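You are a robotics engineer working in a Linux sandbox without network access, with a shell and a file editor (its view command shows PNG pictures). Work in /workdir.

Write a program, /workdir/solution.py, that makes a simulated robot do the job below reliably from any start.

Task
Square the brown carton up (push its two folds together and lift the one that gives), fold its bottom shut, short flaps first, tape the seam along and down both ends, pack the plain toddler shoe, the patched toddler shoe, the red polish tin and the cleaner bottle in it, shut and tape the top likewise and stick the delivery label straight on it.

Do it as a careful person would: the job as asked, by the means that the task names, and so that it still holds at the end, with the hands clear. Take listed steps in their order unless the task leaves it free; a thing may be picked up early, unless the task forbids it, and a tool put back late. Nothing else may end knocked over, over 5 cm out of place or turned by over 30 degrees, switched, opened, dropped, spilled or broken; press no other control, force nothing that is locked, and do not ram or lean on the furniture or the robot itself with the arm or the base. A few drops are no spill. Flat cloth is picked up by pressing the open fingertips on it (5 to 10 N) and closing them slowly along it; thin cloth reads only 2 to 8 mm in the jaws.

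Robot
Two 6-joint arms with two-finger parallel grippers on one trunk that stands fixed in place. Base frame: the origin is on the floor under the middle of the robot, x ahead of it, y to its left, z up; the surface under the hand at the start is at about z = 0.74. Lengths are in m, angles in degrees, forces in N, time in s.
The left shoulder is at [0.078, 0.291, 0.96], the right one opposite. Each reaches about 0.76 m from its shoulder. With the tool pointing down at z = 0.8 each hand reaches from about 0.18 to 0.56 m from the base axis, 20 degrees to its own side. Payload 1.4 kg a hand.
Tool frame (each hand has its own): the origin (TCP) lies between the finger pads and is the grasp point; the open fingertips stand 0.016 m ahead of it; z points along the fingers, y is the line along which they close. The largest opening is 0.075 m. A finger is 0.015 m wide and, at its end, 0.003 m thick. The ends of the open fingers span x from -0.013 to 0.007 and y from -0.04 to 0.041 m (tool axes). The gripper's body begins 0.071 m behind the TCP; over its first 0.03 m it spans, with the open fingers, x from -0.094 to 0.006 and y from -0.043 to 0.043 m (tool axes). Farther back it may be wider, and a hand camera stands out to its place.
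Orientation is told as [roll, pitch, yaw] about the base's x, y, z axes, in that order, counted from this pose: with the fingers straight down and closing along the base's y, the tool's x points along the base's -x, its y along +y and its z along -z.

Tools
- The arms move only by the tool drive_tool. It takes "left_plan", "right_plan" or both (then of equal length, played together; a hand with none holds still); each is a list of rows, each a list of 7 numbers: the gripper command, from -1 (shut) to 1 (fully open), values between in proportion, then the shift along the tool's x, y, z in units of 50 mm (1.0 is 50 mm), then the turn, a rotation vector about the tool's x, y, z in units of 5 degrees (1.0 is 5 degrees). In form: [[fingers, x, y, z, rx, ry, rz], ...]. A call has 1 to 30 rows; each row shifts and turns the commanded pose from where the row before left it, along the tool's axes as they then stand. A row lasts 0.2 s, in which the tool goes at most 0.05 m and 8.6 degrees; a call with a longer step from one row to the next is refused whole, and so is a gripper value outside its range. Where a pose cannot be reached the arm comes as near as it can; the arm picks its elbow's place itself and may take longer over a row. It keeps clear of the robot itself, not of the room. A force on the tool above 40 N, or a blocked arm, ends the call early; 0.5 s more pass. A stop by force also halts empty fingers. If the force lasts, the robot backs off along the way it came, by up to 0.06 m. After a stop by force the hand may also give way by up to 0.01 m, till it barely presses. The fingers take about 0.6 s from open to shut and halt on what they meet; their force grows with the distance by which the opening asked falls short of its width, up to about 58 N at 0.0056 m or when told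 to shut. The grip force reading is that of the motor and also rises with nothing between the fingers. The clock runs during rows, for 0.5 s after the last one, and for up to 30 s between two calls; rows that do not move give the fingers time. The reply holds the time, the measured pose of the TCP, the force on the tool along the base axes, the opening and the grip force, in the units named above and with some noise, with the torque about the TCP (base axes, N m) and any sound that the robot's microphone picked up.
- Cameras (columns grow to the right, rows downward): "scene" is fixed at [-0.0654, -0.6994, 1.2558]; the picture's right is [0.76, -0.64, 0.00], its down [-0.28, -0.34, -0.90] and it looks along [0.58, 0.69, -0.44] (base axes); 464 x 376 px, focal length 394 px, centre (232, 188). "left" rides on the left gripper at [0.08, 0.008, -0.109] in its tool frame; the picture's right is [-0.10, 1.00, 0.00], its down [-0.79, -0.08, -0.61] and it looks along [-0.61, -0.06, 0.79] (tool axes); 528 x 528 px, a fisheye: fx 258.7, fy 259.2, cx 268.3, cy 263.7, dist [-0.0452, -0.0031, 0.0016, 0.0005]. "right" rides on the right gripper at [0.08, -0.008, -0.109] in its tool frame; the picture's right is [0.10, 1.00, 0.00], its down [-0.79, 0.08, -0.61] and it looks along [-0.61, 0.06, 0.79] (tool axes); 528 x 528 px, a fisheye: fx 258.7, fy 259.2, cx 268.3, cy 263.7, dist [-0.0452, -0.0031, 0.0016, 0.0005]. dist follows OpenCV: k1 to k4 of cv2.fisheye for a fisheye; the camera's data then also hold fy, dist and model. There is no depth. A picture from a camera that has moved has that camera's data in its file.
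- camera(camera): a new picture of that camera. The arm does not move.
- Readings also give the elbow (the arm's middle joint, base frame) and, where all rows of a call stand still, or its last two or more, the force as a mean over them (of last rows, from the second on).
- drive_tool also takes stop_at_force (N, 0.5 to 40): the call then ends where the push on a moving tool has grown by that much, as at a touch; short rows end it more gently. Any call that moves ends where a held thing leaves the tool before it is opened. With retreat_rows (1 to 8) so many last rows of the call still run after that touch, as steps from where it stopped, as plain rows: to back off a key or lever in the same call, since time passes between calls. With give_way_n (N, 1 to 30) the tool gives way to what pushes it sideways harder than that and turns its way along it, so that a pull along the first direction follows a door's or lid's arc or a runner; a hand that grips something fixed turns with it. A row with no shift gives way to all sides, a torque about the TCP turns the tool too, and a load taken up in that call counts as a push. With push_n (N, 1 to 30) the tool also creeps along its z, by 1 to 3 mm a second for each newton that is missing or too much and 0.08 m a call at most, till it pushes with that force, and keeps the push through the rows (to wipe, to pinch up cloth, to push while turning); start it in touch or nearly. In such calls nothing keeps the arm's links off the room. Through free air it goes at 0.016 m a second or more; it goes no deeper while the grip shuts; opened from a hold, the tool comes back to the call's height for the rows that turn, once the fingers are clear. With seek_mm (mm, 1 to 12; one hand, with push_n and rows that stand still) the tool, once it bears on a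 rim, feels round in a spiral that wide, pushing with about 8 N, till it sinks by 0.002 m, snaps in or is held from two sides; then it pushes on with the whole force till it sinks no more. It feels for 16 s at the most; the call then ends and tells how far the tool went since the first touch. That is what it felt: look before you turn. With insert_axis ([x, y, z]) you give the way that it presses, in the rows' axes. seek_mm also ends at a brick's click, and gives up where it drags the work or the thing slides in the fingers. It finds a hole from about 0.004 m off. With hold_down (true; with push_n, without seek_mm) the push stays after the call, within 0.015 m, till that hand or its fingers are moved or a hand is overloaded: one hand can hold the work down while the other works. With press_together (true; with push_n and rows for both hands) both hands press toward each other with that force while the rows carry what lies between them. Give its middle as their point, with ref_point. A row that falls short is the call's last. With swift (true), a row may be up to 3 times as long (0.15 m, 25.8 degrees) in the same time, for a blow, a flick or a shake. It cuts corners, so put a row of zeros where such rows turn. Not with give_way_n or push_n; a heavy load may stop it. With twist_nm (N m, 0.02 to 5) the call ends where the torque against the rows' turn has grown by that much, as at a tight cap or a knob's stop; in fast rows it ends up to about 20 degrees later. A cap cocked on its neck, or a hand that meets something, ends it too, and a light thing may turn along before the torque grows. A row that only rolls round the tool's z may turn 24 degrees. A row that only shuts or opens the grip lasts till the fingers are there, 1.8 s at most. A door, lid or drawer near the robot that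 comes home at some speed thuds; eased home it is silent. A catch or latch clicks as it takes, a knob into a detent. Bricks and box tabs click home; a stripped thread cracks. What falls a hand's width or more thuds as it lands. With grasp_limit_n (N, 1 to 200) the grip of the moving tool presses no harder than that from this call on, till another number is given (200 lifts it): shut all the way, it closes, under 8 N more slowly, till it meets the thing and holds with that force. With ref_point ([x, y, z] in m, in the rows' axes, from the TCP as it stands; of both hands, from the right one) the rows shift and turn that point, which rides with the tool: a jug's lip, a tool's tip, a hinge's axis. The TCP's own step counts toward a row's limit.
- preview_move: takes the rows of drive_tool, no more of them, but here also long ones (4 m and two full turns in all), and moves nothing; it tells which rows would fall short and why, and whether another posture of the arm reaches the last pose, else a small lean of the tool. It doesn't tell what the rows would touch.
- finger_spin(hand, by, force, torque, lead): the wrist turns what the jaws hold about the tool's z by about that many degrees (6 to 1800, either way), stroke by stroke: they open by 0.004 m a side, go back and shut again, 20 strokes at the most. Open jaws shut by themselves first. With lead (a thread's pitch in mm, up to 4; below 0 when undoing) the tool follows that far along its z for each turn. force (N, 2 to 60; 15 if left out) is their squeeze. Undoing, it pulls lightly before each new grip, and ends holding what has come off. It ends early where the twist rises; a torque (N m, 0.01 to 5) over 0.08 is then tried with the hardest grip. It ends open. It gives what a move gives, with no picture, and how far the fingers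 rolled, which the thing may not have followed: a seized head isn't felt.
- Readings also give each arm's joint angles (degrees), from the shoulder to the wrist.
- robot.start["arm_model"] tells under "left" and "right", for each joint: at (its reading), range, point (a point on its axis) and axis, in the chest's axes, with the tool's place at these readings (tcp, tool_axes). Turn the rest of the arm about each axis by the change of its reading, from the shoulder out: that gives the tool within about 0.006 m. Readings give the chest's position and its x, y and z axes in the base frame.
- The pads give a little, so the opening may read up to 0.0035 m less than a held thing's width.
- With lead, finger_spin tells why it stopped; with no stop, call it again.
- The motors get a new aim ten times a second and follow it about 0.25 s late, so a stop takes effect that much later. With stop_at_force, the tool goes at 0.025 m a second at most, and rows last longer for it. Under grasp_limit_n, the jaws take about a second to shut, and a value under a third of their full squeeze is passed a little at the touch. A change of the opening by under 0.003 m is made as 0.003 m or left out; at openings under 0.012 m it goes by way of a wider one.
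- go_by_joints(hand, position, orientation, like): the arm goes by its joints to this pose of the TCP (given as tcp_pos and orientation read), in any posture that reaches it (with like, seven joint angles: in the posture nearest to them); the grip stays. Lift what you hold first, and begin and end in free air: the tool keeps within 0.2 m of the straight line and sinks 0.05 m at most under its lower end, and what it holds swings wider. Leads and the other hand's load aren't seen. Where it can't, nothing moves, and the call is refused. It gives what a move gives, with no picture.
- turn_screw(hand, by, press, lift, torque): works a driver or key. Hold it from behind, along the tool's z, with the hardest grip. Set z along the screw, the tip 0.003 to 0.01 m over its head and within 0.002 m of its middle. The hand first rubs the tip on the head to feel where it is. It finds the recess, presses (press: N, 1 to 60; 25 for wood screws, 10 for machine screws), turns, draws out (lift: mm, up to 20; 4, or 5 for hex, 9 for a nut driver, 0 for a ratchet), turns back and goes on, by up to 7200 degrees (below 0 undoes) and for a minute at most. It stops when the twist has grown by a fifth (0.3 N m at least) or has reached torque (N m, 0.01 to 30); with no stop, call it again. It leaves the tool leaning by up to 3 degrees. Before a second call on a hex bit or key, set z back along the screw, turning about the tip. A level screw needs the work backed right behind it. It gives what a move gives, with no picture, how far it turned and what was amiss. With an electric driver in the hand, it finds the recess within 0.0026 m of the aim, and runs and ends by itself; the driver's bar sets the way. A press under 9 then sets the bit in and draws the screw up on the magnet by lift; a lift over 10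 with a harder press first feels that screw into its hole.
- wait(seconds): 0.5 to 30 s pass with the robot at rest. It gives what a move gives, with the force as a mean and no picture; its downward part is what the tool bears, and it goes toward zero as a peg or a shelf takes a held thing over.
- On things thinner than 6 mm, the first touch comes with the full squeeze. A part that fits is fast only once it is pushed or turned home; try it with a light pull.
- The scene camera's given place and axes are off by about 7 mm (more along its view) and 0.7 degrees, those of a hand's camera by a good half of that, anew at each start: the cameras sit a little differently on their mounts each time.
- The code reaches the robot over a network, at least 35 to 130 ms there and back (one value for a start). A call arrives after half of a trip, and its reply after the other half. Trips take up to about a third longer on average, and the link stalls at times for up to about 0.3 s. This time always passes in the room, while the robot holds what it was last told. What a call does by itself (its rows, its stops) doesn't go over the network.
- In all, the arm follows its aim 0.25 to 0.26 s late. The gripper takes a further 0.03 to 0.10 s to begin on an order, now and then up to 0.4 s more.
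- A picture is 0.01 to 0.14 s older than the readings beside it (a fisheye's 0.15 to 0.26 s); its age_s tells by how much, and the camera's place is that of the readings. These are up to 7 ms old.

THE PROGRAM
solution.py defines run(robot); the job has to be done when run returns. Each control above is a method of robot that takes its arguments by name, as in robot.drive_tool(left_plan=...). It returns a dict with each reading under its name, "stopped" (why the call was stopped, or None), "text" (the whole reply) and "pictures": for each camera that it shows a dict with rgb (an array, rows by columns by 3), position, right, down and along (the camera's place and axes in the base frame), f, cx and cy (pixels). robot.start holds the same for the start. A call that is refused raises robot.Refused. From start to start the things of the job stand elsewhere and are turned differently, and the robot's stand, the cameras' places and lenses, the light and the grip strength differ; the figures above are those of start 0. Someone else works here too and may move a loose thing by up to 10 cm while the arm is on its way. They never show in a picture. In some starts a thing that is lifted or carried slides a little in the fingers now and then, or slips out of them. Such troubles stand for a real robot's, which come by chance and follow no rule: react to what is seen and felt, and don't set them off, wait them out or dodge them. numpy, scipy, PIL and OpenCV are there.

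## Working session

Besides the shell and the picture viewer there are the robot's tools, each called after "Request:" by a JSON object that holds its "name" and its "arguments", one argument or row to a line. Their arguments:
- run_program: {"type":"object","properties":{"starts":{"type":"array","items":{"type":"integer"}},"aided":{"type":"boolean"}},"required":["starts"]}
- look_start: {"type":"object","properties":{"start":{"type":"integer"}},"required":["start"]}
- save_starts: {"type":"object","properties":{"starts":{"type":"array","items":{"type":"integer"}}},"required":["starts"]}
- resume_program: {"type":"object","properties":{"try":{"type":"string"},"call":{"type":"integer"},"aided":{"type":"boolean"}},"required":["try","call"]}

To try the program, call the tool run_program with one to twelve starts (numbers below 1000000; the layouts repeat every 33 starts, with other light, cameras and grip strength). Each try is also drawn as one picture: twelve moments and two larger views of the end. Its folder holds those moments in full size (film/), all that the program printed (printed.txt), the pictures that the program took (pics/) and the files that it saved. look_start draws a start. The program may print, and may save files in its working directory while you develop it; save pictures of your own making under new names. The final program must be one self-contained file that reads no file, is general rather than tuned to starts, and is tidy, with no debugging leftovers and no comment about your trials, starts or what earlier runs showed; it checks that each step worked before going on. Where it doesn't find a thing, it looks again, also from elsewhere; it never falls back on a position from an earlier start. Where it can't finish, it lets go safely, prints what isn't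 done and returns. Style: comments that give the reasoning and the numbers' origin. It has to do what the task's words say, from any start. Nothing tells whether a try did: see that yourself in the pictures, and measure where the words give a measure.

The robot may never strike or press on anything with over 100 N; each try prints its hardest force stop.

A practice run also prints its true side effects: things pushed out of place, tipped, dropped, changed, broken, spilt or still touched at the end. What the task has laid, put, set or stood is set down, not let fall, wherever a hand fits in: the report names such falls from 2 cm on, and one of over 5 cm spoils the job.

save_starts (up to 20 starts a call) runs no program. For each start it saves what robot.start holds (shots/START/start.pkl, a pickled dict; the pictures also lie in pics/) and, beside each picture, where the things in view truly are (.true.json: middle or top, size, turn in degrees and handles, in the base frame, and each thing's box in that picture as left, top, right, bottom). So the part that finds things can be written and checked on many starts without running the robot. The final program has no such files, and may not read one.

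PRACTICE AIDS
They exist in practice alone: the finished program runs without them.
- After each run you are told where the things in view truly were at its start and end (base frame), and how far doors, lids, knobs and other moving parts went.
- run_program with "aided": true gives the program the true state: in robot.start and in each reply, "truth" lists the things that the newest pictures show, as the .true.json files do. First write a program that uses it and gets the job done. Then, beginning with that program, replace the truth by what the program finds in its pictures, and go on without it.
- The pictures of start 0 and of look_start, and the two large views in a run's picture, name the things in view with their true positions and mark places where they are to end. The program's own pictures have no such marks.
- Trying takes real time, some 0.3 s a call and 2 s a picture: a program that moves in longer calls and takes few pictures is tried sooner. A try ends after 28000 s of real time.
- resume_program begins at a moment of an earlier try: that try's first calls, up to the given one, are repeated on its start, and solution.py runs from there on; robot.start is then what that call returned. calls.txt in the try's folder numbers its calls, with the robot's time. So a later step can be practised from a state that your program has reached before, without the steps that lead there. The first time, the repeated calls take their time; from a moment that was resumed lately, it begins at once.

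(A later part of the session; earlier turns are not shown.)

```bash
cd /workdir; ls; wc -l fin/*; cat go.py
```

```text
__pycache__
ba0.py
ba1.py
ba2.py
build.sh
dev
dry.py
dumptrue.py
ed.py
exp_pack.py
fin
fitk.py
go.py
kept.py
last.sh
lay.py
lg.sh
mont.py
o1.py
o10.py
o11.py
o2.py
o3.py
o4.py
o5.py
o6.py
o7.py
o8.py
o9.py
off.py
pics
reach.py
runs
shape.py
shots
show.py
solution.py
src
st
start0
sv.py
t1.py
t2.py
t3.py
t_cal.py
t_find.py
t_fit.py
t_model.py
t_state.py
t_true.py
v
vlib.py
zoom.py
  204 fin/a_kin.py
   29 fin/b_cam.py
   57 fin/c_shape.py
  235 fin/d_rig.py
   96 fin/e_calib.py
  251 fin/f_see.py
  210 fin/g_scene.py
  221 fin/h_goods.py
  299 fin/i_carton.py
  215 fin/j_seal.py
   62 fin/k_job.py
 1879 total
# go.py [run call] [until=N] [halt=0] [dry=0] [end=file]: build the development program, and dry-run it when it resumes
import sys,glob,pickle,subprocess
opt=dict(a.split('=') for a in sys.argv[1:] if '=' in a); pos=[a for a in sys.argv[1:] if '=' not in a]; R=None
if pos:
    run=sorted(glob.glob('runs/'+pos[0]+'*'))[0]; S=pickle.load(open(run+'/states.pkl','rb'))
    R=[v for v in S.values() if v[1]==int(pos[1])][int(opt.get('nth',0))]; print(run,'call',R[0])
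src=''.join(open(f).read() for f in sorted(glob.glob('fin/[a-z]_*.py')))+open('dev/spy.py').read()
if 'end' in opt: src+=open(opt['end']).read()
src+='UNTIL = %s\nHALT = %s\nRESUME = %r\n'%(opt.get('until',-1),opt.get('halt',1),R)
open('solution.py','w').write(src); compile(src,'solution.py','exec')
if R and opt.get('dry','1')=='1': subprocess.run('python3 dry.py',shell=True)
```

```bash
cd /workdir; cat fin/a_kin.py fin/b_cam.py fin/c_shape.py
```

```text
import collections
import functools
import itertools
import math
import numpy as np
import cv2
from scipy import ndimage, optimize, spatial
from scipy.spatial.transform import Rotation

UP = np.array([0.0, 0.0, 1.0])
TABLE_Z = 0.74
HANDS = ("left", "right")
SIDE = {"left": 1.0, "right": -1.0}
FINGERS_DOWN = np.diag([-1.0, 1.0, -1.0])  # the tool's axes at orientation [0, 0, 0]


def vec(*a):
    return np.array(a, float)


def unit(v):
    v = np.asarray(v, float)
    return v / math.sqrt(v @ v)


def cross(a, b):
    return vec(a[1] * b[2] - a[2] * b[1], a[2] * b[0] - a[0] * b[2], a[0] * b[1] - a[1] * b[0])


def cs(deg):
    return math.cos(math.radians(deg)), math.sin(math.radians(deg))


def rot(axis, deg):
    x, y, z = unit(axis)
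    c, s = cs(deg)
    k = 1 - c
    return np.array([[c + x * x * k, x * y * k - z * s, x * z * k + y * s],
                     [x * y * k + z * s, c + y * y * k, y * z * k - x * s],
                     [x * z * k - y * s, y * z * k + x * s, c + z * z * k]])


def rot_z(deg):
    return rot(UP, deg)


def wrap(deg):
    return (deg + 180.0) % 360.0 - 180.0


def heading(v):
    return math.degrees(math.atan2(v[1], v[0]))


def turn_between(r0, r1):
    """Rotation vector in degrees, in r0's axes, that takes r0 to r1."""
    return np.degrees(Rotation.from_matrix(r0.T @ r1).as_rotvec())


def from_rpy(rpy):
    return Rotation.from_euler("xyz", rpy, degrees=True).as_matrix() @ FINGERS_DOWN


def to_rpy(r):
    return Rotation.from_matrix(r @ FINGERS_DOWN).as_euler("xyz", degrees=True)


def tool_axes(z, x):
    """Tool axes with the fingers along z and the camera's side (tool x) as near to x as may be."""
    z = unit(z)
    x = unit(np.asarray(x, float) - np.dot(x, z) * z)
    return np.column_stack([x, cross(z, x), z])


# Link lengths and joint ranges, read off robot.start["arm_model"].
SHOULDER_Z, SHOULDER_R, UPPER_ARM = 0.96, 0.02, 0.264
FOREARM = (0.245, 0.06)
WRIST_LINK, HAND_LENGTH, TCP_OFFSET = 0.074, 0.1663, 0.044
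JOINT_LO = vec(-148, -88, 2, -88, 2, -118)
JOINT_HI = vec(173, 118, 175, 88, 178, 118)


def arm_base(hand):
    return vec(0.06, 0.3 * SIDE[hand], SHOULDER_Z)


def arm_frames(hand, q):
    """Points along the arm (shoulder, elbow, wrist pitch, wrist, TCP) and the tool's axes."""
    s, y = SIDE[hand], vec(0, 1, 0)
    r = rot_z(-s * q[0])
    shoulder = arm_base(hand) + r @ vec(SHOULDER_R, 0, 0)
    r = r @ rot(y, q[1])
    elbow = shoulder + r @ vec(0, 0, UPPER_ARM)
    r = r @ rot(y, q[2] - 90)
    pitch = elbow + r @ vec(FOREARM[0], 0, FOREARM[1])
    r = r @ rot(y, q[3])
    wrist = pitch + r @ vec(WRIST_LINK, 0, 0)
    r = r @ rot_z(s * (q[4] - 90)) @ rot(vec(1, 0, 0), -s * q[5])
    tcp = wrist + r @ vec(HAND_LENGTH, 0, -TCP_OFFSET)
    return [shoulder, elbow, pitch, wrist, tcp], r @ np.array([[0, 0, 1.0], [0, 1, 0], [-1, 0, 0]])


def joints_for(hand, pose):
    """Joint angles for a tool pose (elbow up, reaching forward), or None beyond the arm's length."""
    s, r = SIDE[hand], pose.r
    w = pose.p - HAND_LENGTH * r[:, 2] - TCP_OFFSET * r[:, 0] - arm_base(hand)
    yaw = math.atan2(w[1], w[0])
    c, n = math.cos(yaw), math.sin(yaw)
    local = np.array([[c, n, 0], [-n, c, 0], [0, 0, 1.0]]) @ r
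    z = local[:, 2]
    pitch = math.atan2(-z[2], z[0])
    if pitch < -math.pi / 2:
        pitch += 2 * math.pi
    swing = math.asin(max(-1.0, min(1.0, z[1])))
    out = math.hypot(w[0], w[1]) - SHOULDER_R - WRIST_LINK * math.cos(pitch)
    high = w[2] + WRIST_LINK * math.sin(pitch)
    span, fore = math.hypot(out, high), math.hypot(*FOREARM)
    bend = (span ** 2 - UPPER_ARM ** 2 - fore ** 2) / (2 * UPPER_ARM * fore)
    if abs(bend) >= 1:
        return None
    bend = math.acos(bend)
    q2 = math.atan2(out, high) - math.atan2(fore * math.sin(bend), UPPER_ARM + fore * math.cos(bend))
    q3 = bend + math.atan2(FOREARM[1], FOREARM[0])
    q4 = (pitch - q2 - q3 + 1.5 * math.pi) % (2 * math.pi) - math.pi
    below = vec(-math.sin(pitch), 0, -math.cos(pitch))
    roll = math.atan2(np.dot(cross(below, local[:, 0]), z), np.dot(below, local[:, 0]))
    return np.degrees([-s * yaw, q2, q3, q4, math.pi / 2 + s * swing, -s * roll])


def margin(hand, *poses):
    """Degrees left to the nearest joint stop in these tool poses; below 0 where one is out of reach."""
    least = 90.0
    for pose in poses:
        q = joints_for(hand, pose)
        if q is None:
            return -90.0
        least = min(least, np.min(q - JOINT_LO), np.min(JOINT_HI - q), (q[2] - 20) / 2)  # the elbow is straight at 14
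    return float(least)


class Trouble(Exception):
    """A step did not work out."""


class Pose:
    """A place and axes in the base frame; for a hand also the force that it is to press with there."""

    def __init__(self, p, r=np.eye(3), push=(0, 0, 0)):
        self.p, self.r, self.push = np.array(p, float), np.array(r, float), np.array(push, float)

    def __matmul__(self, other):
        return Pose(self.at(other.p), self.r @ other.r, self.push)

    def at(self, local):
        return np.asarray(local, float) @ self.r.T + self.p

    def local(self, points):
        return (np.asarray(points, float) - self.p) @ self.r

    def inverse(self):
        return Pose(-self.r.T @ self.p, self.r.T)

    def shifted(self, by):
        return Pose(self.p + by, self.r, self.push)

    def pressing(self, push):
        return Pose(self.p, self.r, push)

    def toward(self, other, share):
        turn = Rotation.from_rotvec(np.radians(turn_between(self.r, other.r)) * share).as_matrix()
        return Pose(self.p + (other.p - self.p) * share, self.r @ turn, self.push + (other.push - self.push) * share)


def tool_pose(hand, q):
    points, r = arm_frames(hand, q)
    return Pose(points[-1], r)


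def nudged(pose, by):
    return pose @ Pose(by[:3], Rotation.from_rotvec(np.radians(by[3:])).as_matrix())


class Arm:
    """Where an arm's hand and camera truly lie for its joint readings."""

    # The likely sizes of its errors (m and degrees): the joints' zeros, the place of its foot, the camera's mount.
    LIKELY = np.array([(0.6, 0.6, 0.6, 1.8, 1.8, 1.8), (0.0045, 0.0045, 0.0015, 0.3, 0.3, 0.01), (0.0035,) * 3 + (0.3,) * 3])

    def __init__(self, hand, mount, errors=np.zeros((3, 6))):
        foot = Pose(arm_base(hand))
        self.hand, self.zeros, self.mount = hand, errors[0], nudged(mount, errors[2])
        # Pictures of the table show the feet 1.2 mm low and leaning back by 0.85 degrees on average.
        self.stand = nudged(foot, errors[1] + vec(0, 0, -0.0012, 0, -0.85, 0)) @ foot.inverse()

    def unread(self, q):
        """What the readings leave out: the zeros, and half a degree of droop in a level wrist."""
        return self.zeros + vec(0, 0, 0, 0.5 * cs(q[1] + q[2] + q[3] - 90)[0], 0, 0)

    def pose(self, q):
        return self.stand @ tool_pose(self.hand, q + self.unread(q))

    def readings(self, pose):
        q = joints_for(self.hand, self.stand.inverse() @ pose)
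        return None if q is None else q - self.unread(q)


class Picture:
    """A hand camera's fisheye picture with its lens and pose: maps between pixels and places."""

    def __init__(self, data):
        self.rgb = np.asarray(data["rgb"])
        u, _, vt = np.linalg.svd(np.column_stack([data["right"], data["down"], data["along"]]))
        self.pose = Pose(data["position"], u @ vt)
        self.f = vec(data["f"], data["fy"])
        self.c = vec(data["cx"], data["cy"]) - 0.5  # the pixels' middles lie on whole numbers here
        self.angles = np.linspace(0, 1.6, 400)
        self.radii = self.angles * (1 + sum(k * self.angles ** (2 * i + 2) for i, k in enumerate(data["dist"])))

    def pixels(self, points):
        q = self.pose.local(points)
        out = np.maximum(np.hypot(q[..., :1], q[..., 1:2]), 1e-12)
        return q[..., :2] / out * np.interp(np.arctan2(out, q[..., 2:]), self.angles, self.radii) * self.f + self.c

    def rays(self, pixels):
        q = (np.asarray(pixels, float) - self.c) / self.f
        out = np.maximum(np.hypot(q[..., :1], q[..., 1:]), 1e-12)
        angle = np.interp(out, self.radii, self.angles)
        return np.concatenate([q / out * np.sin(angle), np.cos(angle)], axis=-1) @ self.pose.r.T

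    def sample(self, image, points):
        """The values of an image of this picture's size where the points show in it."""
        at = self.pixels(points).astype(np.float32)
        return cv2.remap(image, at[..., 0], at[..., 1], cv2.INTER_LINEAR)


def line_of_balls(a, b, radius, step=None):
    count = 2 + int(np.linalg.norm(np.subtract(b, a)) / (step or radius))
    balls = np.full((count, 4), radius)
    balls[:, :3] = a + np.arange(count)[:, None] / (count - 1) * np.subtract(b, a)
    return balls


@functools.lru_cache
def finger_balls(opening):
    """The two fingers, as balls (x, y, z, radius) in the tool frame. Each is a wedge, measured in the pictures."""
    balls = []
    for z, back, front, thick in ((0.0145, -0.007, 0.0, 0.003), (0.007, -0.014, 0.001, 0.0045), (0.0, -0.021, 0.002, 0.006),
                                  (-0.01, -0.031, 0.004, 0.008), (-0.02, -0.041, 0.005, 0.011),
                                  (-0.03, -0.051, 0.006, 0.015), (-0.04, -0.062, 0.008, 0.02), (-0.053, -0.09, 0.01, 0.026)):
        for side in (-1, 1):
            y = side * (opening + thick) / 2
            balls.append(line_of_balls((back + thick / 2, y, z), (front - thick / 2, y, z), thick / 2, 0.012))
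    return np.vstack(balls)


BODY_BALLS = np.vstack([line_of_balls((-0.088, y, -0.078), (-0.002, y, -0.078), 0.014, 0.018) for y in (-0.033, -0.011, 0.011, 0.033)]
                       + [line_of_balls((-0.044, 0, -0.11), (-0.044, 0, -0.175), 0.03, 0.02),  # the gripper's motor
                          line_of_balls((-0.01, 0, -0.11), (0.07, 0, -0.12), 0.008, 0.015), [[0.08, 0, -0.12, 0.02]]])  # camera


def placed(pose, balls):
    return np.column_stack([pose.at(balls[:, :3]), balls[:, 3]])


def balls_at(hand, q, opening, held=np.zeros((0, 4))):
    """The arm from the elbow on, the hand and what it holds, at joint angles q, in the base frame."""
    (shoulder, elbow, pitch, wrist, tcp), r = arm_frames(hand, q)
    motor = wrist + 0.06 * cross(unit(wrist - pitch), unit(cross(UP, shoulder - arm_base(hand))))
    return np.vstack([placed(Pose(tcp, r), np.vstack([finger_balls(round(opening, 3)), BODY_BALLS, held])),
                      line_of_balls(elbow, pitch, 0.04), line_of_balls(pitch, motor, 0.033), line_of_balls(wrist, motor, 0.032)])


def hand_balls(hand, pose, opening, *held):
    return balls_at(hand, joints_for(hand, pose), opening, *held)


def gap_between(a, b):
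    return float(np.min(spatial.distance.cdist(a[:, :3], b[:, :3]) - a[:, 3:] - b[:, 3]))


def gap_to_block(balls, block, half):
    out = np.abs(block.local(balls[:, :3])) - half
    return float(np.min(np.linalg.norm(np.maximum(out, 0), axis=1) + np.minimum(out.max(axis=1), 0) - balls[:, 3]))


def block_balls(block, half):
    """Balls that fill a box."""
    radius = max(min(half), 0.012)
    spans = [np.linspace(-1, 1, 2 + int(1.5 * (h - radius) / radius)) * (h - radius) if h > radius else (0,) for h in half]
    return np.array([(*block.at(middle), radius) for middle in itertools.product(*spans)])
```

```bash
cd /workdir; cat fin/d_rig.py fin/e_calib.py
```

```text
def give_under(hand, q, point, force):
    """Degrees by which each joint yields to a force on a point (tool frame) of the hand."""
    if not force.any():
        return np.zeros(6)
    here = tool_pose(hand, q).at(point)
    levers = [(tool_pose(hand, q + 0.01 * step).at(point) - here) / math.radians(0.01) for step in np.eye(6)]
    return np.degrees(np.array(levers) @ force / JOINT_STIFFNESS)


def find_way(start, end, free):
    """Joint postures from start to end with free straight legs between them: two random trees, then short cuts."""
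    if free(start, end):
        return [start, end]
    chance = np.random.default_rng(0)
    trees = [[[start]], [[end]]]  # each branch is the way from its root
    for turn in range(600):
        mine, theirs = trees[turn % 2], trees[1 - turn % 2]
        shares = chance.dirichlet((1, 1, 1))
        aim = shares @ [start, end, RAISED] + chance.normal(size=6) * (5 + turn / 15)
        aim = np.clip(aim, JOINT_LO + vec(6, 6, 30, 6, 6, 6), JOINT_HI - 6)
        branch = min(mine, key=lambda way: np.abs((way[-1] - aim) * SWEEP).sum())
        aim = branch[-1] + (aim - branch[-1]) * chance.uniform(0.2, 1)
        if not free(branch[-1], aim):
            continue
        mine.append(branch + [aim])
        for facing in sorted(theirs, key=lambda way: np.abs((way[-1] - aim) * SWEEP).sum())[:2]:
            if free(aim, facing[-1]):
                way = (mine[-1] + facing[::-1])[::-1 if turn % 2 else 1]
                short = [0]
                while short[-1] < len(way) - 1:
                    short.append(next(i for i in range(len(way) - 1, short[-1], -1)
                                      if i == short[-1] + 1 or free(way[short[-1]], way[i])))
                return [way[i] for i in short]
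    return None


OTHER = {"left": "right", "right": "left"}
SWEEP = np.radians(vec(0.55, 0.55, 0.45, 0.28, 0.2, 0.12))  # m that the hand goes, at most, for a degree of each joint
RAISED = vec(0, 0, 60, 60, 90, 0)  # a posture with the hand high over the table
JOINT_STIFFNESS = vec(300, 1000, 1000, 13, 16, 11)  # N m / rad: torque readings over the joints' lag
PARKED = vec(-10, -10, 75, 70, 90, 0)  # out of the other hand's way and of its pictures
# A fingertip's middle and its corners: at the foot of the ramp, and at the end of the straight edge.
FINGERTIP, RAMP_END, EDGE_END = vec(-0.004, 0, 0.016), vec(-0.008, 0, 0.016), vec(0.001, 0, 0.016)

# What a hand holds, in the tool frame: its shape, its weight in N and middle, and the point that it pushes with.
Load = collections.namedtuple("Load", "balls weight middle point", defaults=(np.zeros((0, 4)), 0.0, FINGERTIP, FINGERTIP))
NO_LOAD = Load()


class Rig:
    """Moves the hands through true poses: the arms' errors and their give are taken out on the way."""

    def __init__(self, robot):
        self.robot, self.reply = robot, robot.start
        self.aim = {h: self.read_pose(h) for h in HANDS}  # what the controller was last told, as it reads it
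        self.arms = {h: Arm(h, self.aim[h].inverse() @ Picture(robot.start["pictures"][h]).pose) for h in HANDS}
        self.goal = {h: self.pose(h) for h in HANDS}
        self.adrift = {h: False for h in HANDS}
        self.trim = {h: np.zeros(6) for h in HANDS}
        self.grip = {h: 1.0 for h in HANDS}
        self.load = {h: NO_LOAD for h in HANDS}
        self.blocks = {"table": (Pose((0.5, 0, TABLE_Z - 0.1)), vec(2, 2, 0.1)),  # what travel keeps clear of
                       "stand": (Pose((-0.06, 0, 0.78)), vec(0.2, 0.45, 0.1))}

    def read_pose(self, hand):
        return Pose(self.reply[hand + "_tcp_pos"], from_rpy(self.reply[hand + "_orientation"]))

    def joints(self, hand):
        """The joint readings; the pose reading has more digits, so it is used where it can be."""
        q = joints_for(hand, self.read_pose(hand))
        return np.delete(self.reply[hand + "_joint angles"], 2) if q is None else q

    def pose(self, hand):
        """Where the hand truly is."""
        return self.arms[hand].pose(self.joints(hand))

    def opening(self, hand):
        return self.reply[hand + "_opening"]

    def wait(self, seconds):
        self.reply = self.robot.wait(seconds=seconds)

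    def picture(self, hand):
        self.wait(0.5)  # a picture is up to 0.26 s old, and the hand has to be at rest by then
        picture = Picture(self.robot.camera(camera=hand)["pictures"][hand])
        picture.pose = self.pose(hand) @ self.arms[hand].mount
        return picture

    def _command(self, hand, goal):
        q, load = self.arms[hand].readings(goal), self.load[hand]
        if q is not None:
            q = q + self.trim[hand] + give_under(hand, q, load.middle, load.weight * UP) + give_under(hand, q, load.point, goal.push)
        if q is None or max(np.max(JOINT_LO - q), np.max(q - JOINT_HI)) > 8:
            raise Trouble(f"the {hand} hand cannot reach {np.round(goal.p, 3)}")
        # A few degrees beyond a wrist stop: keep the TCP's place and give up that much of the turn.
        place, low, high = tool_pose(hand, q).p, JOINT_LO + 0.3, JOINT_HI - 0.3
        for _ in range(6):
            if np.all((low <= q) & (q <= high)):
                break
            near = joints_for(hand, Pose(place, tool_pose(hand, np.clip(q, low, high)).r))
            q = q if near is None else near
        return tool_pose(hand, np.clip(q, low, high))

    def move(self, speed=0.15, spin=35.0, rest=0, **named):
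        """Drives one hand or both through lists of poses, in step; other names go to drive_tool."""
        paths = {h: named.pop(h) for h in HANDS if h in named}
        paths = {h: [self.goal[h]] + ([p] if isinstance(p, Pose) else list(p)) for h, p in paths.items()}
        legs = max(len(p) for p in paths.values()) - 1
        for path in paths.values():
            path += [path[-1]] * (legs + 1 - len(path))
        seconds = [max(max(np.linalg.norm(p[i + 1].p - p[i].p) / speed,
                           np.linalg.norm(turn_between(p[i].r, p[i + 1].r)) / spin,
                           np.linalg.norm(p[i + 1].push - p[i].push) / 10.0) for p in paths.values()) + 1e-6
                   for i in range(legs)]
        clock = np.concatenate([[0], np.cumsum(seconds)])
        places = np.interp(np.linspace(0, clock[-1], int(clock[-1] / 0.2) + 2)[1:], clock, np.arange(legs + 1))
        legs_at = np.minimum(places.astype(int), legs - 1)
        aims = {h: [self._command(h, path[i].toward(path[i + 1], s - i)) for i, s in zip(legs_at, places)]
                for h, path in paths.items()}
        for h, path in paths.items():
            aims[h] += [aims[h][-1]] * rest
            self.goal[h] = path[-1]
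        return self._play(aims, named)

    def _play(self, aims, options):
        """Sends the aims as rows. Returns whether a touch that was asked for ended them; any other stop is trouble."""
        rows = {h: [] for h in aims}
        for i in range(len(next(iter(aims.values())))):
            # A row may go 50 mm and 8.6 degrees; longer ones are split, for both hands alike.
            pairs = {h: (steps[i - 1] if i else self.aim[h], steps[i]) for h, steps in aims.items()}
            parts = 1 + int(max(max(np.linalg.norm(b.p - a.p) / 0.049, np.linalg.norm(turn_between(a.r, b.r)) / 8.4)
                                for a, b in pairs.values()))
            for h, (a, b) in pairs.items():
                rows[h] += [a.toward(b, (k + 1) / parts) for k in range(parts)]
        for first in range(0, len(next(iter(rows.values()))), 30):
            plans = {}
            for h, steps in rows.items():
                plans[h + "_plan"] = []
                for step in steps[first:first + 30]:
                    was = self.aim[h]
                    plans[h + "_plan"].append([self.grip[h], *(was.local(step.p) / 0.05).tolist(),
                                               *(turn_between(was.r, step.r) / 5).tolist()])
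                    self.aim[h] = step
            self.reply = self.robot.drive_tool(**plans, **options)
            why = self.reply["stopped"] or ("a row fell short" if "short" in self.reply["text"] else None)
            if why:
                # The controller has taken about the places that both hands got to as their new aims.
                self.aim = {h: self.read_pose(h) for h in HANDS}
                self.goal = {h: self.pose(h) for h in HANDS}
                self.adrift = {h: True for h in HANDS}
                if "stop_at_force" not in options:
                    raise Trouble(f"a move was stopped: {why}")
                return True
        return False

    def balls(self, hand, pose=None, opening=None):
        opening = (self.grip[hand] + 1) * 0.0375 if opening is None else opening
        return balls_at(hand, joints_for(hand, pose or self.goal[hand]), opening, self.load[hand].balls)

    def room(self, balls, *but):
        """The least gap between the balls and the known things, but for those whose names begin so."""
        return min(gap_to_block(balls, *block) for name, block in self.blocks.items() if not name.startswith(but))

    def ease(self, hand, poses, opening, *but):
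        """1 where the empty hand has 12 degrees to its joint stops and 15 mm of room in all these poses; 0 for none."""
        ease = min(1, margin(hand, *poses) / 12)
        for pose in poses:
            if ease > 0:
                balls = hand_balls(hand, pose, opening)
                ease = min(ease, self.room(balls, "table", *but) / 0.015, gap_to_block(balls, *self.blocks["table"]) / 0.002)
        return ease

    def travel(self, hand, goal, room=0.03, speed=0.21):
        """Free travel by the joints, round the known things and the other arm."""
        self.anchor(hand)
        other, opening = self.balls(OTHER[hand]), (self.grip[hand] + 1) * 0.0375

        def gaps(q):
            balls = balls_at(hand, q, opening, self.load[hand].balls)
            return balls[0, :3], vec(gap_between(balls, other), *(gap_to_block(balls, *b) for b in self.blocks.values()))

        def clear(q):
            # Near either end less room will do, but it has to grow with the distance from there.
            tip, have = gaps(q)
            need = [gap - 0.003 + 0.3 * np.linalg.norm(tip - place) for place, gap in at_ends]
            return np.all(have >= np.minimum(room, np.min(need, axis=0)))

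        def free(a, b):
            shares = np.linspace(0, 1, 2 + int(np.abs((b - a) * SWEEP).sum() / 0.02))[1:]
            return all(clear(a + (b - a) * k) for k in shares[np.argsort(abs(shares - 0.5))])

        self.trim[hand] = np.zeros(6)
        ends = [joints_for(hand, pose) for pose in (self.goal[hand], goal)]
        if ends[0] is None or ends[1] is None:
            raise Trouble(f"the {hand} hand cannot reach {np.round(goal.p, 3)}")
        at_ends = [gaps(q) for q in ends]
        way = find_way(*ends, free)
        if way is None:
            raise Trouble(f"the {hand} hand finds no free way to {np.round(goal.p, 3)}")
        poses = [tool_pose(hand, a + (b - a) * k) for a, b in zip(way, way[1:])
                 for k in np.linspace(0, 1, 2 + int(np.abs(b - a).max() / 5))[1:]]
        self.move(speed=speed, spin=speed * 180, **{hand: poses})

    def approach(self, left, right):
        """Brings both hands in, one after the other."""
        self.park("left")
        self.travel("right", right)
        self.travel("left", left)

    def park(self, *hands):
        for h in hands:
            if np.linalg.norm(self.goal[h].p - tool_pose(h, PARKED).p) > 0.01:
                self.travel(h, tool_pose(h, PARKED))

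    def anchor(self, hand):
        """In free air, after a stop: make the controller's aim known again, for rows only tell steps from it."""
        if self.adrift[hand]:
            read = self.read_pose(hand)
            self.reply = self.robot.go_by_joints(hand=hand, position=read.p.tolist(), orientation=to_rpy(read.r).tolist())
            self.aim[hand], self.goal[hand], self.adrift[hand] = read, self.pose(hand), False

    def settle(self, *hands):
        """In free air: lead the joints by what friction and sag have left them short of the goal."""
        for h in hands:
            miss = self.arms[h].readings(self.goal[h]) - self.joints(h)
            self.trim[h] = np.clip(self.trim[h] + 0.8 * miss, -4, 4)
        self.move(**{h: self.goal[h] for h in hands})

    def fingers(self, rows=3, force=200, **openings):
        """Sets the openings (in m; 0 shuts) of one hand or both, and the most that they squeeze with."""
        for h, opening in openings.items():
            self.grip[h] = float(np.clip(opening / 0.0375 - 1, -1, 1))
        self._play({h: [self.aim[h]] * rows for h in openings}, {"grasp_limit_n": force})


MAP_X, MAP_Y = (0.08, 0.92), (-0.95, 0.6)  # the part of the table's plane that is looked at


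def table_grid(step):
    """Places on the table's plane: rows run along x, columns along y."""
    x, y = np.meshgrid(np.arange(*MAP_X, step), np.arange(*MAP_Y, step), indexing="ij")
    return np.stack([x, y, np.full_like(x, TABLE_Z)], axis=-1)


def tints(picture):
    """log(red / green) and log(blue / green) of each pixel: they hardly change with light and shade."""
    rgb = np.log(cv2.GaussianBlur(picture.rgb.astype(np.float32), (0, 0), 0.7) + 2)
    return rgb[..., 0::2] - rgb[..., 1:2]


def is_teal(picture):
    """The table's paint, loosely: about 0.7 of red and 0.93 of blue to its green, whatever the colour cast."""
    tint = tints(picture)
    return (tint[..., 0] < -0.2) & (tint[..., 1] > -0.25) & (picture.rgb[..., 1] > 25)


def table_marks(picture):
    """The scuffs in the table's paint, seen as from straight above: their places and SIFT descriptors."""
    grid = table_grid(0.001)
    paint = picture.sample(is_teal(picture).astype(np.uint8), grid)
    paint = cv2.erode(cv2.morphologyEx(paint, cv2.MORPH_CLOSE, np.ones((25, 25))), np.ones((15, 15)))
    paint &= np.linalg.norm(grid - picture.pose.p, axis=-1) < 0.6  # farther off, a scuff is a blur
    scuffs = np.clip((picture.sample(tints(picture)[..., 0], grid) + 0.8) * 200, 0, 255).astype(np.uint8)
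    sift = cv2.SIFT_create(contrastThreshold=0.012, edgeThreshold=20)
    spots = list({k.pt: cv2.KeyPoint(*k.pt, k.size, 0, k.response, k.octave)
                  for k in sift.detect(scuffs, paint) if k.size < 16}.values())
    if len(spots) < 8:
        return None
    spots, looks = sift.compute(scuffs, spots)
    return grid[0, 0] + 0.001 * np.array([(k.pt[1], k.pt[0], 0) for k in spots]), looks


def shared_marks(pictures):
    """Marks that two pictures share: both pictures' numbers, and the ray to the mark in each camera's axes."""
    marks = [table_marks(picture) for picture in pictures]
    pairs, rays = [], []
    for i, j in itertools.combinations([i for i, m in enumerate(marks) if m], 2):
        unlike = spatial.distance.cdist(marks[i][1], marks[j][1])
        unlike[spatial.distance.cdist(marks[i][0], marks[j][0]) > 0.1] = 1e4  # 6 degrees at 0.4 m, twice over
        best, second = np.sort(unlike, axis=1)[:, :2].T
        sure = (best < 0.8 * second) & (best < 250)
        a, b = marks[i][0][sure], marks[j][0][unlike.argmin(axis=1)[sure]]
        agree = cv2.findHomography(a[:, :2], b[:, :2], cv2.RANSAC, 0.002)[1] if len(a) >= 8 else None
        if agree is not None and agree.sum() >= 8:
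            for k in np.random.default_rng(0).permutation(np.flatnonzero(agree))[:25]:
                pairs.append((i, j))
                rays.append((pictures[i].pose.local(a[k]), pictures[j].pose.local(b[k])))
    return np.array(pairs), np.array(rays)


def calibrate(shots, mounts):
    """Finds how both arms and their cameras truly lie, from pictures of the table, and returns them as Arms.

    A shot is (hand, joint readings, picture). The rays to a mark have to meet on the table. Each unknown is
    counted in its likely size; each picture may be off by 0.8 mm and 0.15 degrees of play in the gears.
    The pictures get their true poses.
    """
    pairs, rays = shared_marks([picture for _, _, picture in shots])
    seen = np.bincount(pairs.ravel().astype(int), minlength=len(shots))
    if min(sum(n > 0 for n, shot in zip(seen, shots) if shot[0] == h) for h in HANDS) < 5:
        raise Trouble("too few marks on the table to calibrate by")
    sizes = np.vstack([Arm.LIKELY, Arm.LIKELY, np.tile(np.repeat((0.0008, 0.15), 3), (len(shots), 1))]).ravel()

    def model(x):
        x = (x * sizes).reshape(-1, 6)
        arms = {h: Arm(h, mounts[h], x[3 * i:3 * i + 3]) for i, h in enumerate(HANDS)}
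        return arms, [nudged(arms[h].pose(q) @ arms[h].mount, play) for (h, q, _), play in zip(shots, x[6:])]

    def misses(x):
        poses = model(x)[1]
        eyes, axes = np.array([p.p for p in poses])[pairs], np.array([p.r for p in poses])[pairs]
        ways = np.einsum("...ij,...j", axes, rays)
        sights = ways * (TABLE_Z - eyes[..., 2:]) / ways[..., 2:]
        apart = (eyes + sights)[:, 0, :2] - (eyes + sights)[:, 1, :2]
        # A mark is good to 2 mrad, more on a slanting ray.
        return (apart / (0.002 * np.mean(np.sum(sights ** 2, axis=-1) / -sights[..., 2], axis=1))[:, None]).ravel()

    x = np.zeros(len(sizes))
    for turn, tolerance in enumerate((100, 20, 6, 3, 2, 2, 2, 2)):
        miss = misses(x)
        if turn in (0, 1, 4):
            slopes = np.column_stack([(misses(x + 0.01 * step) - miss) / 0.01 for step in np.eye(len(x))])
        weighed = slopes.T / (1 + (miss / tolerance) ** 2)
        x = x - np.linalg.solve(weighed @ slopes + np.eye(len(x)), weighed @ miss + x)
    arms, poses = model(x)
    log("calibrate", len(pairs), seen, "miss", np.median(abs(miss)).round(2), "play", np.sqrt(np.mean(x[36:] ** 2)).round(2), "errors", np.sqrt(np.mean(x[:36] ** 2)).round(2))
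    for (_, _, picture), pose in zip(shots, poses):
        picture.pose = pose
    return arms
```

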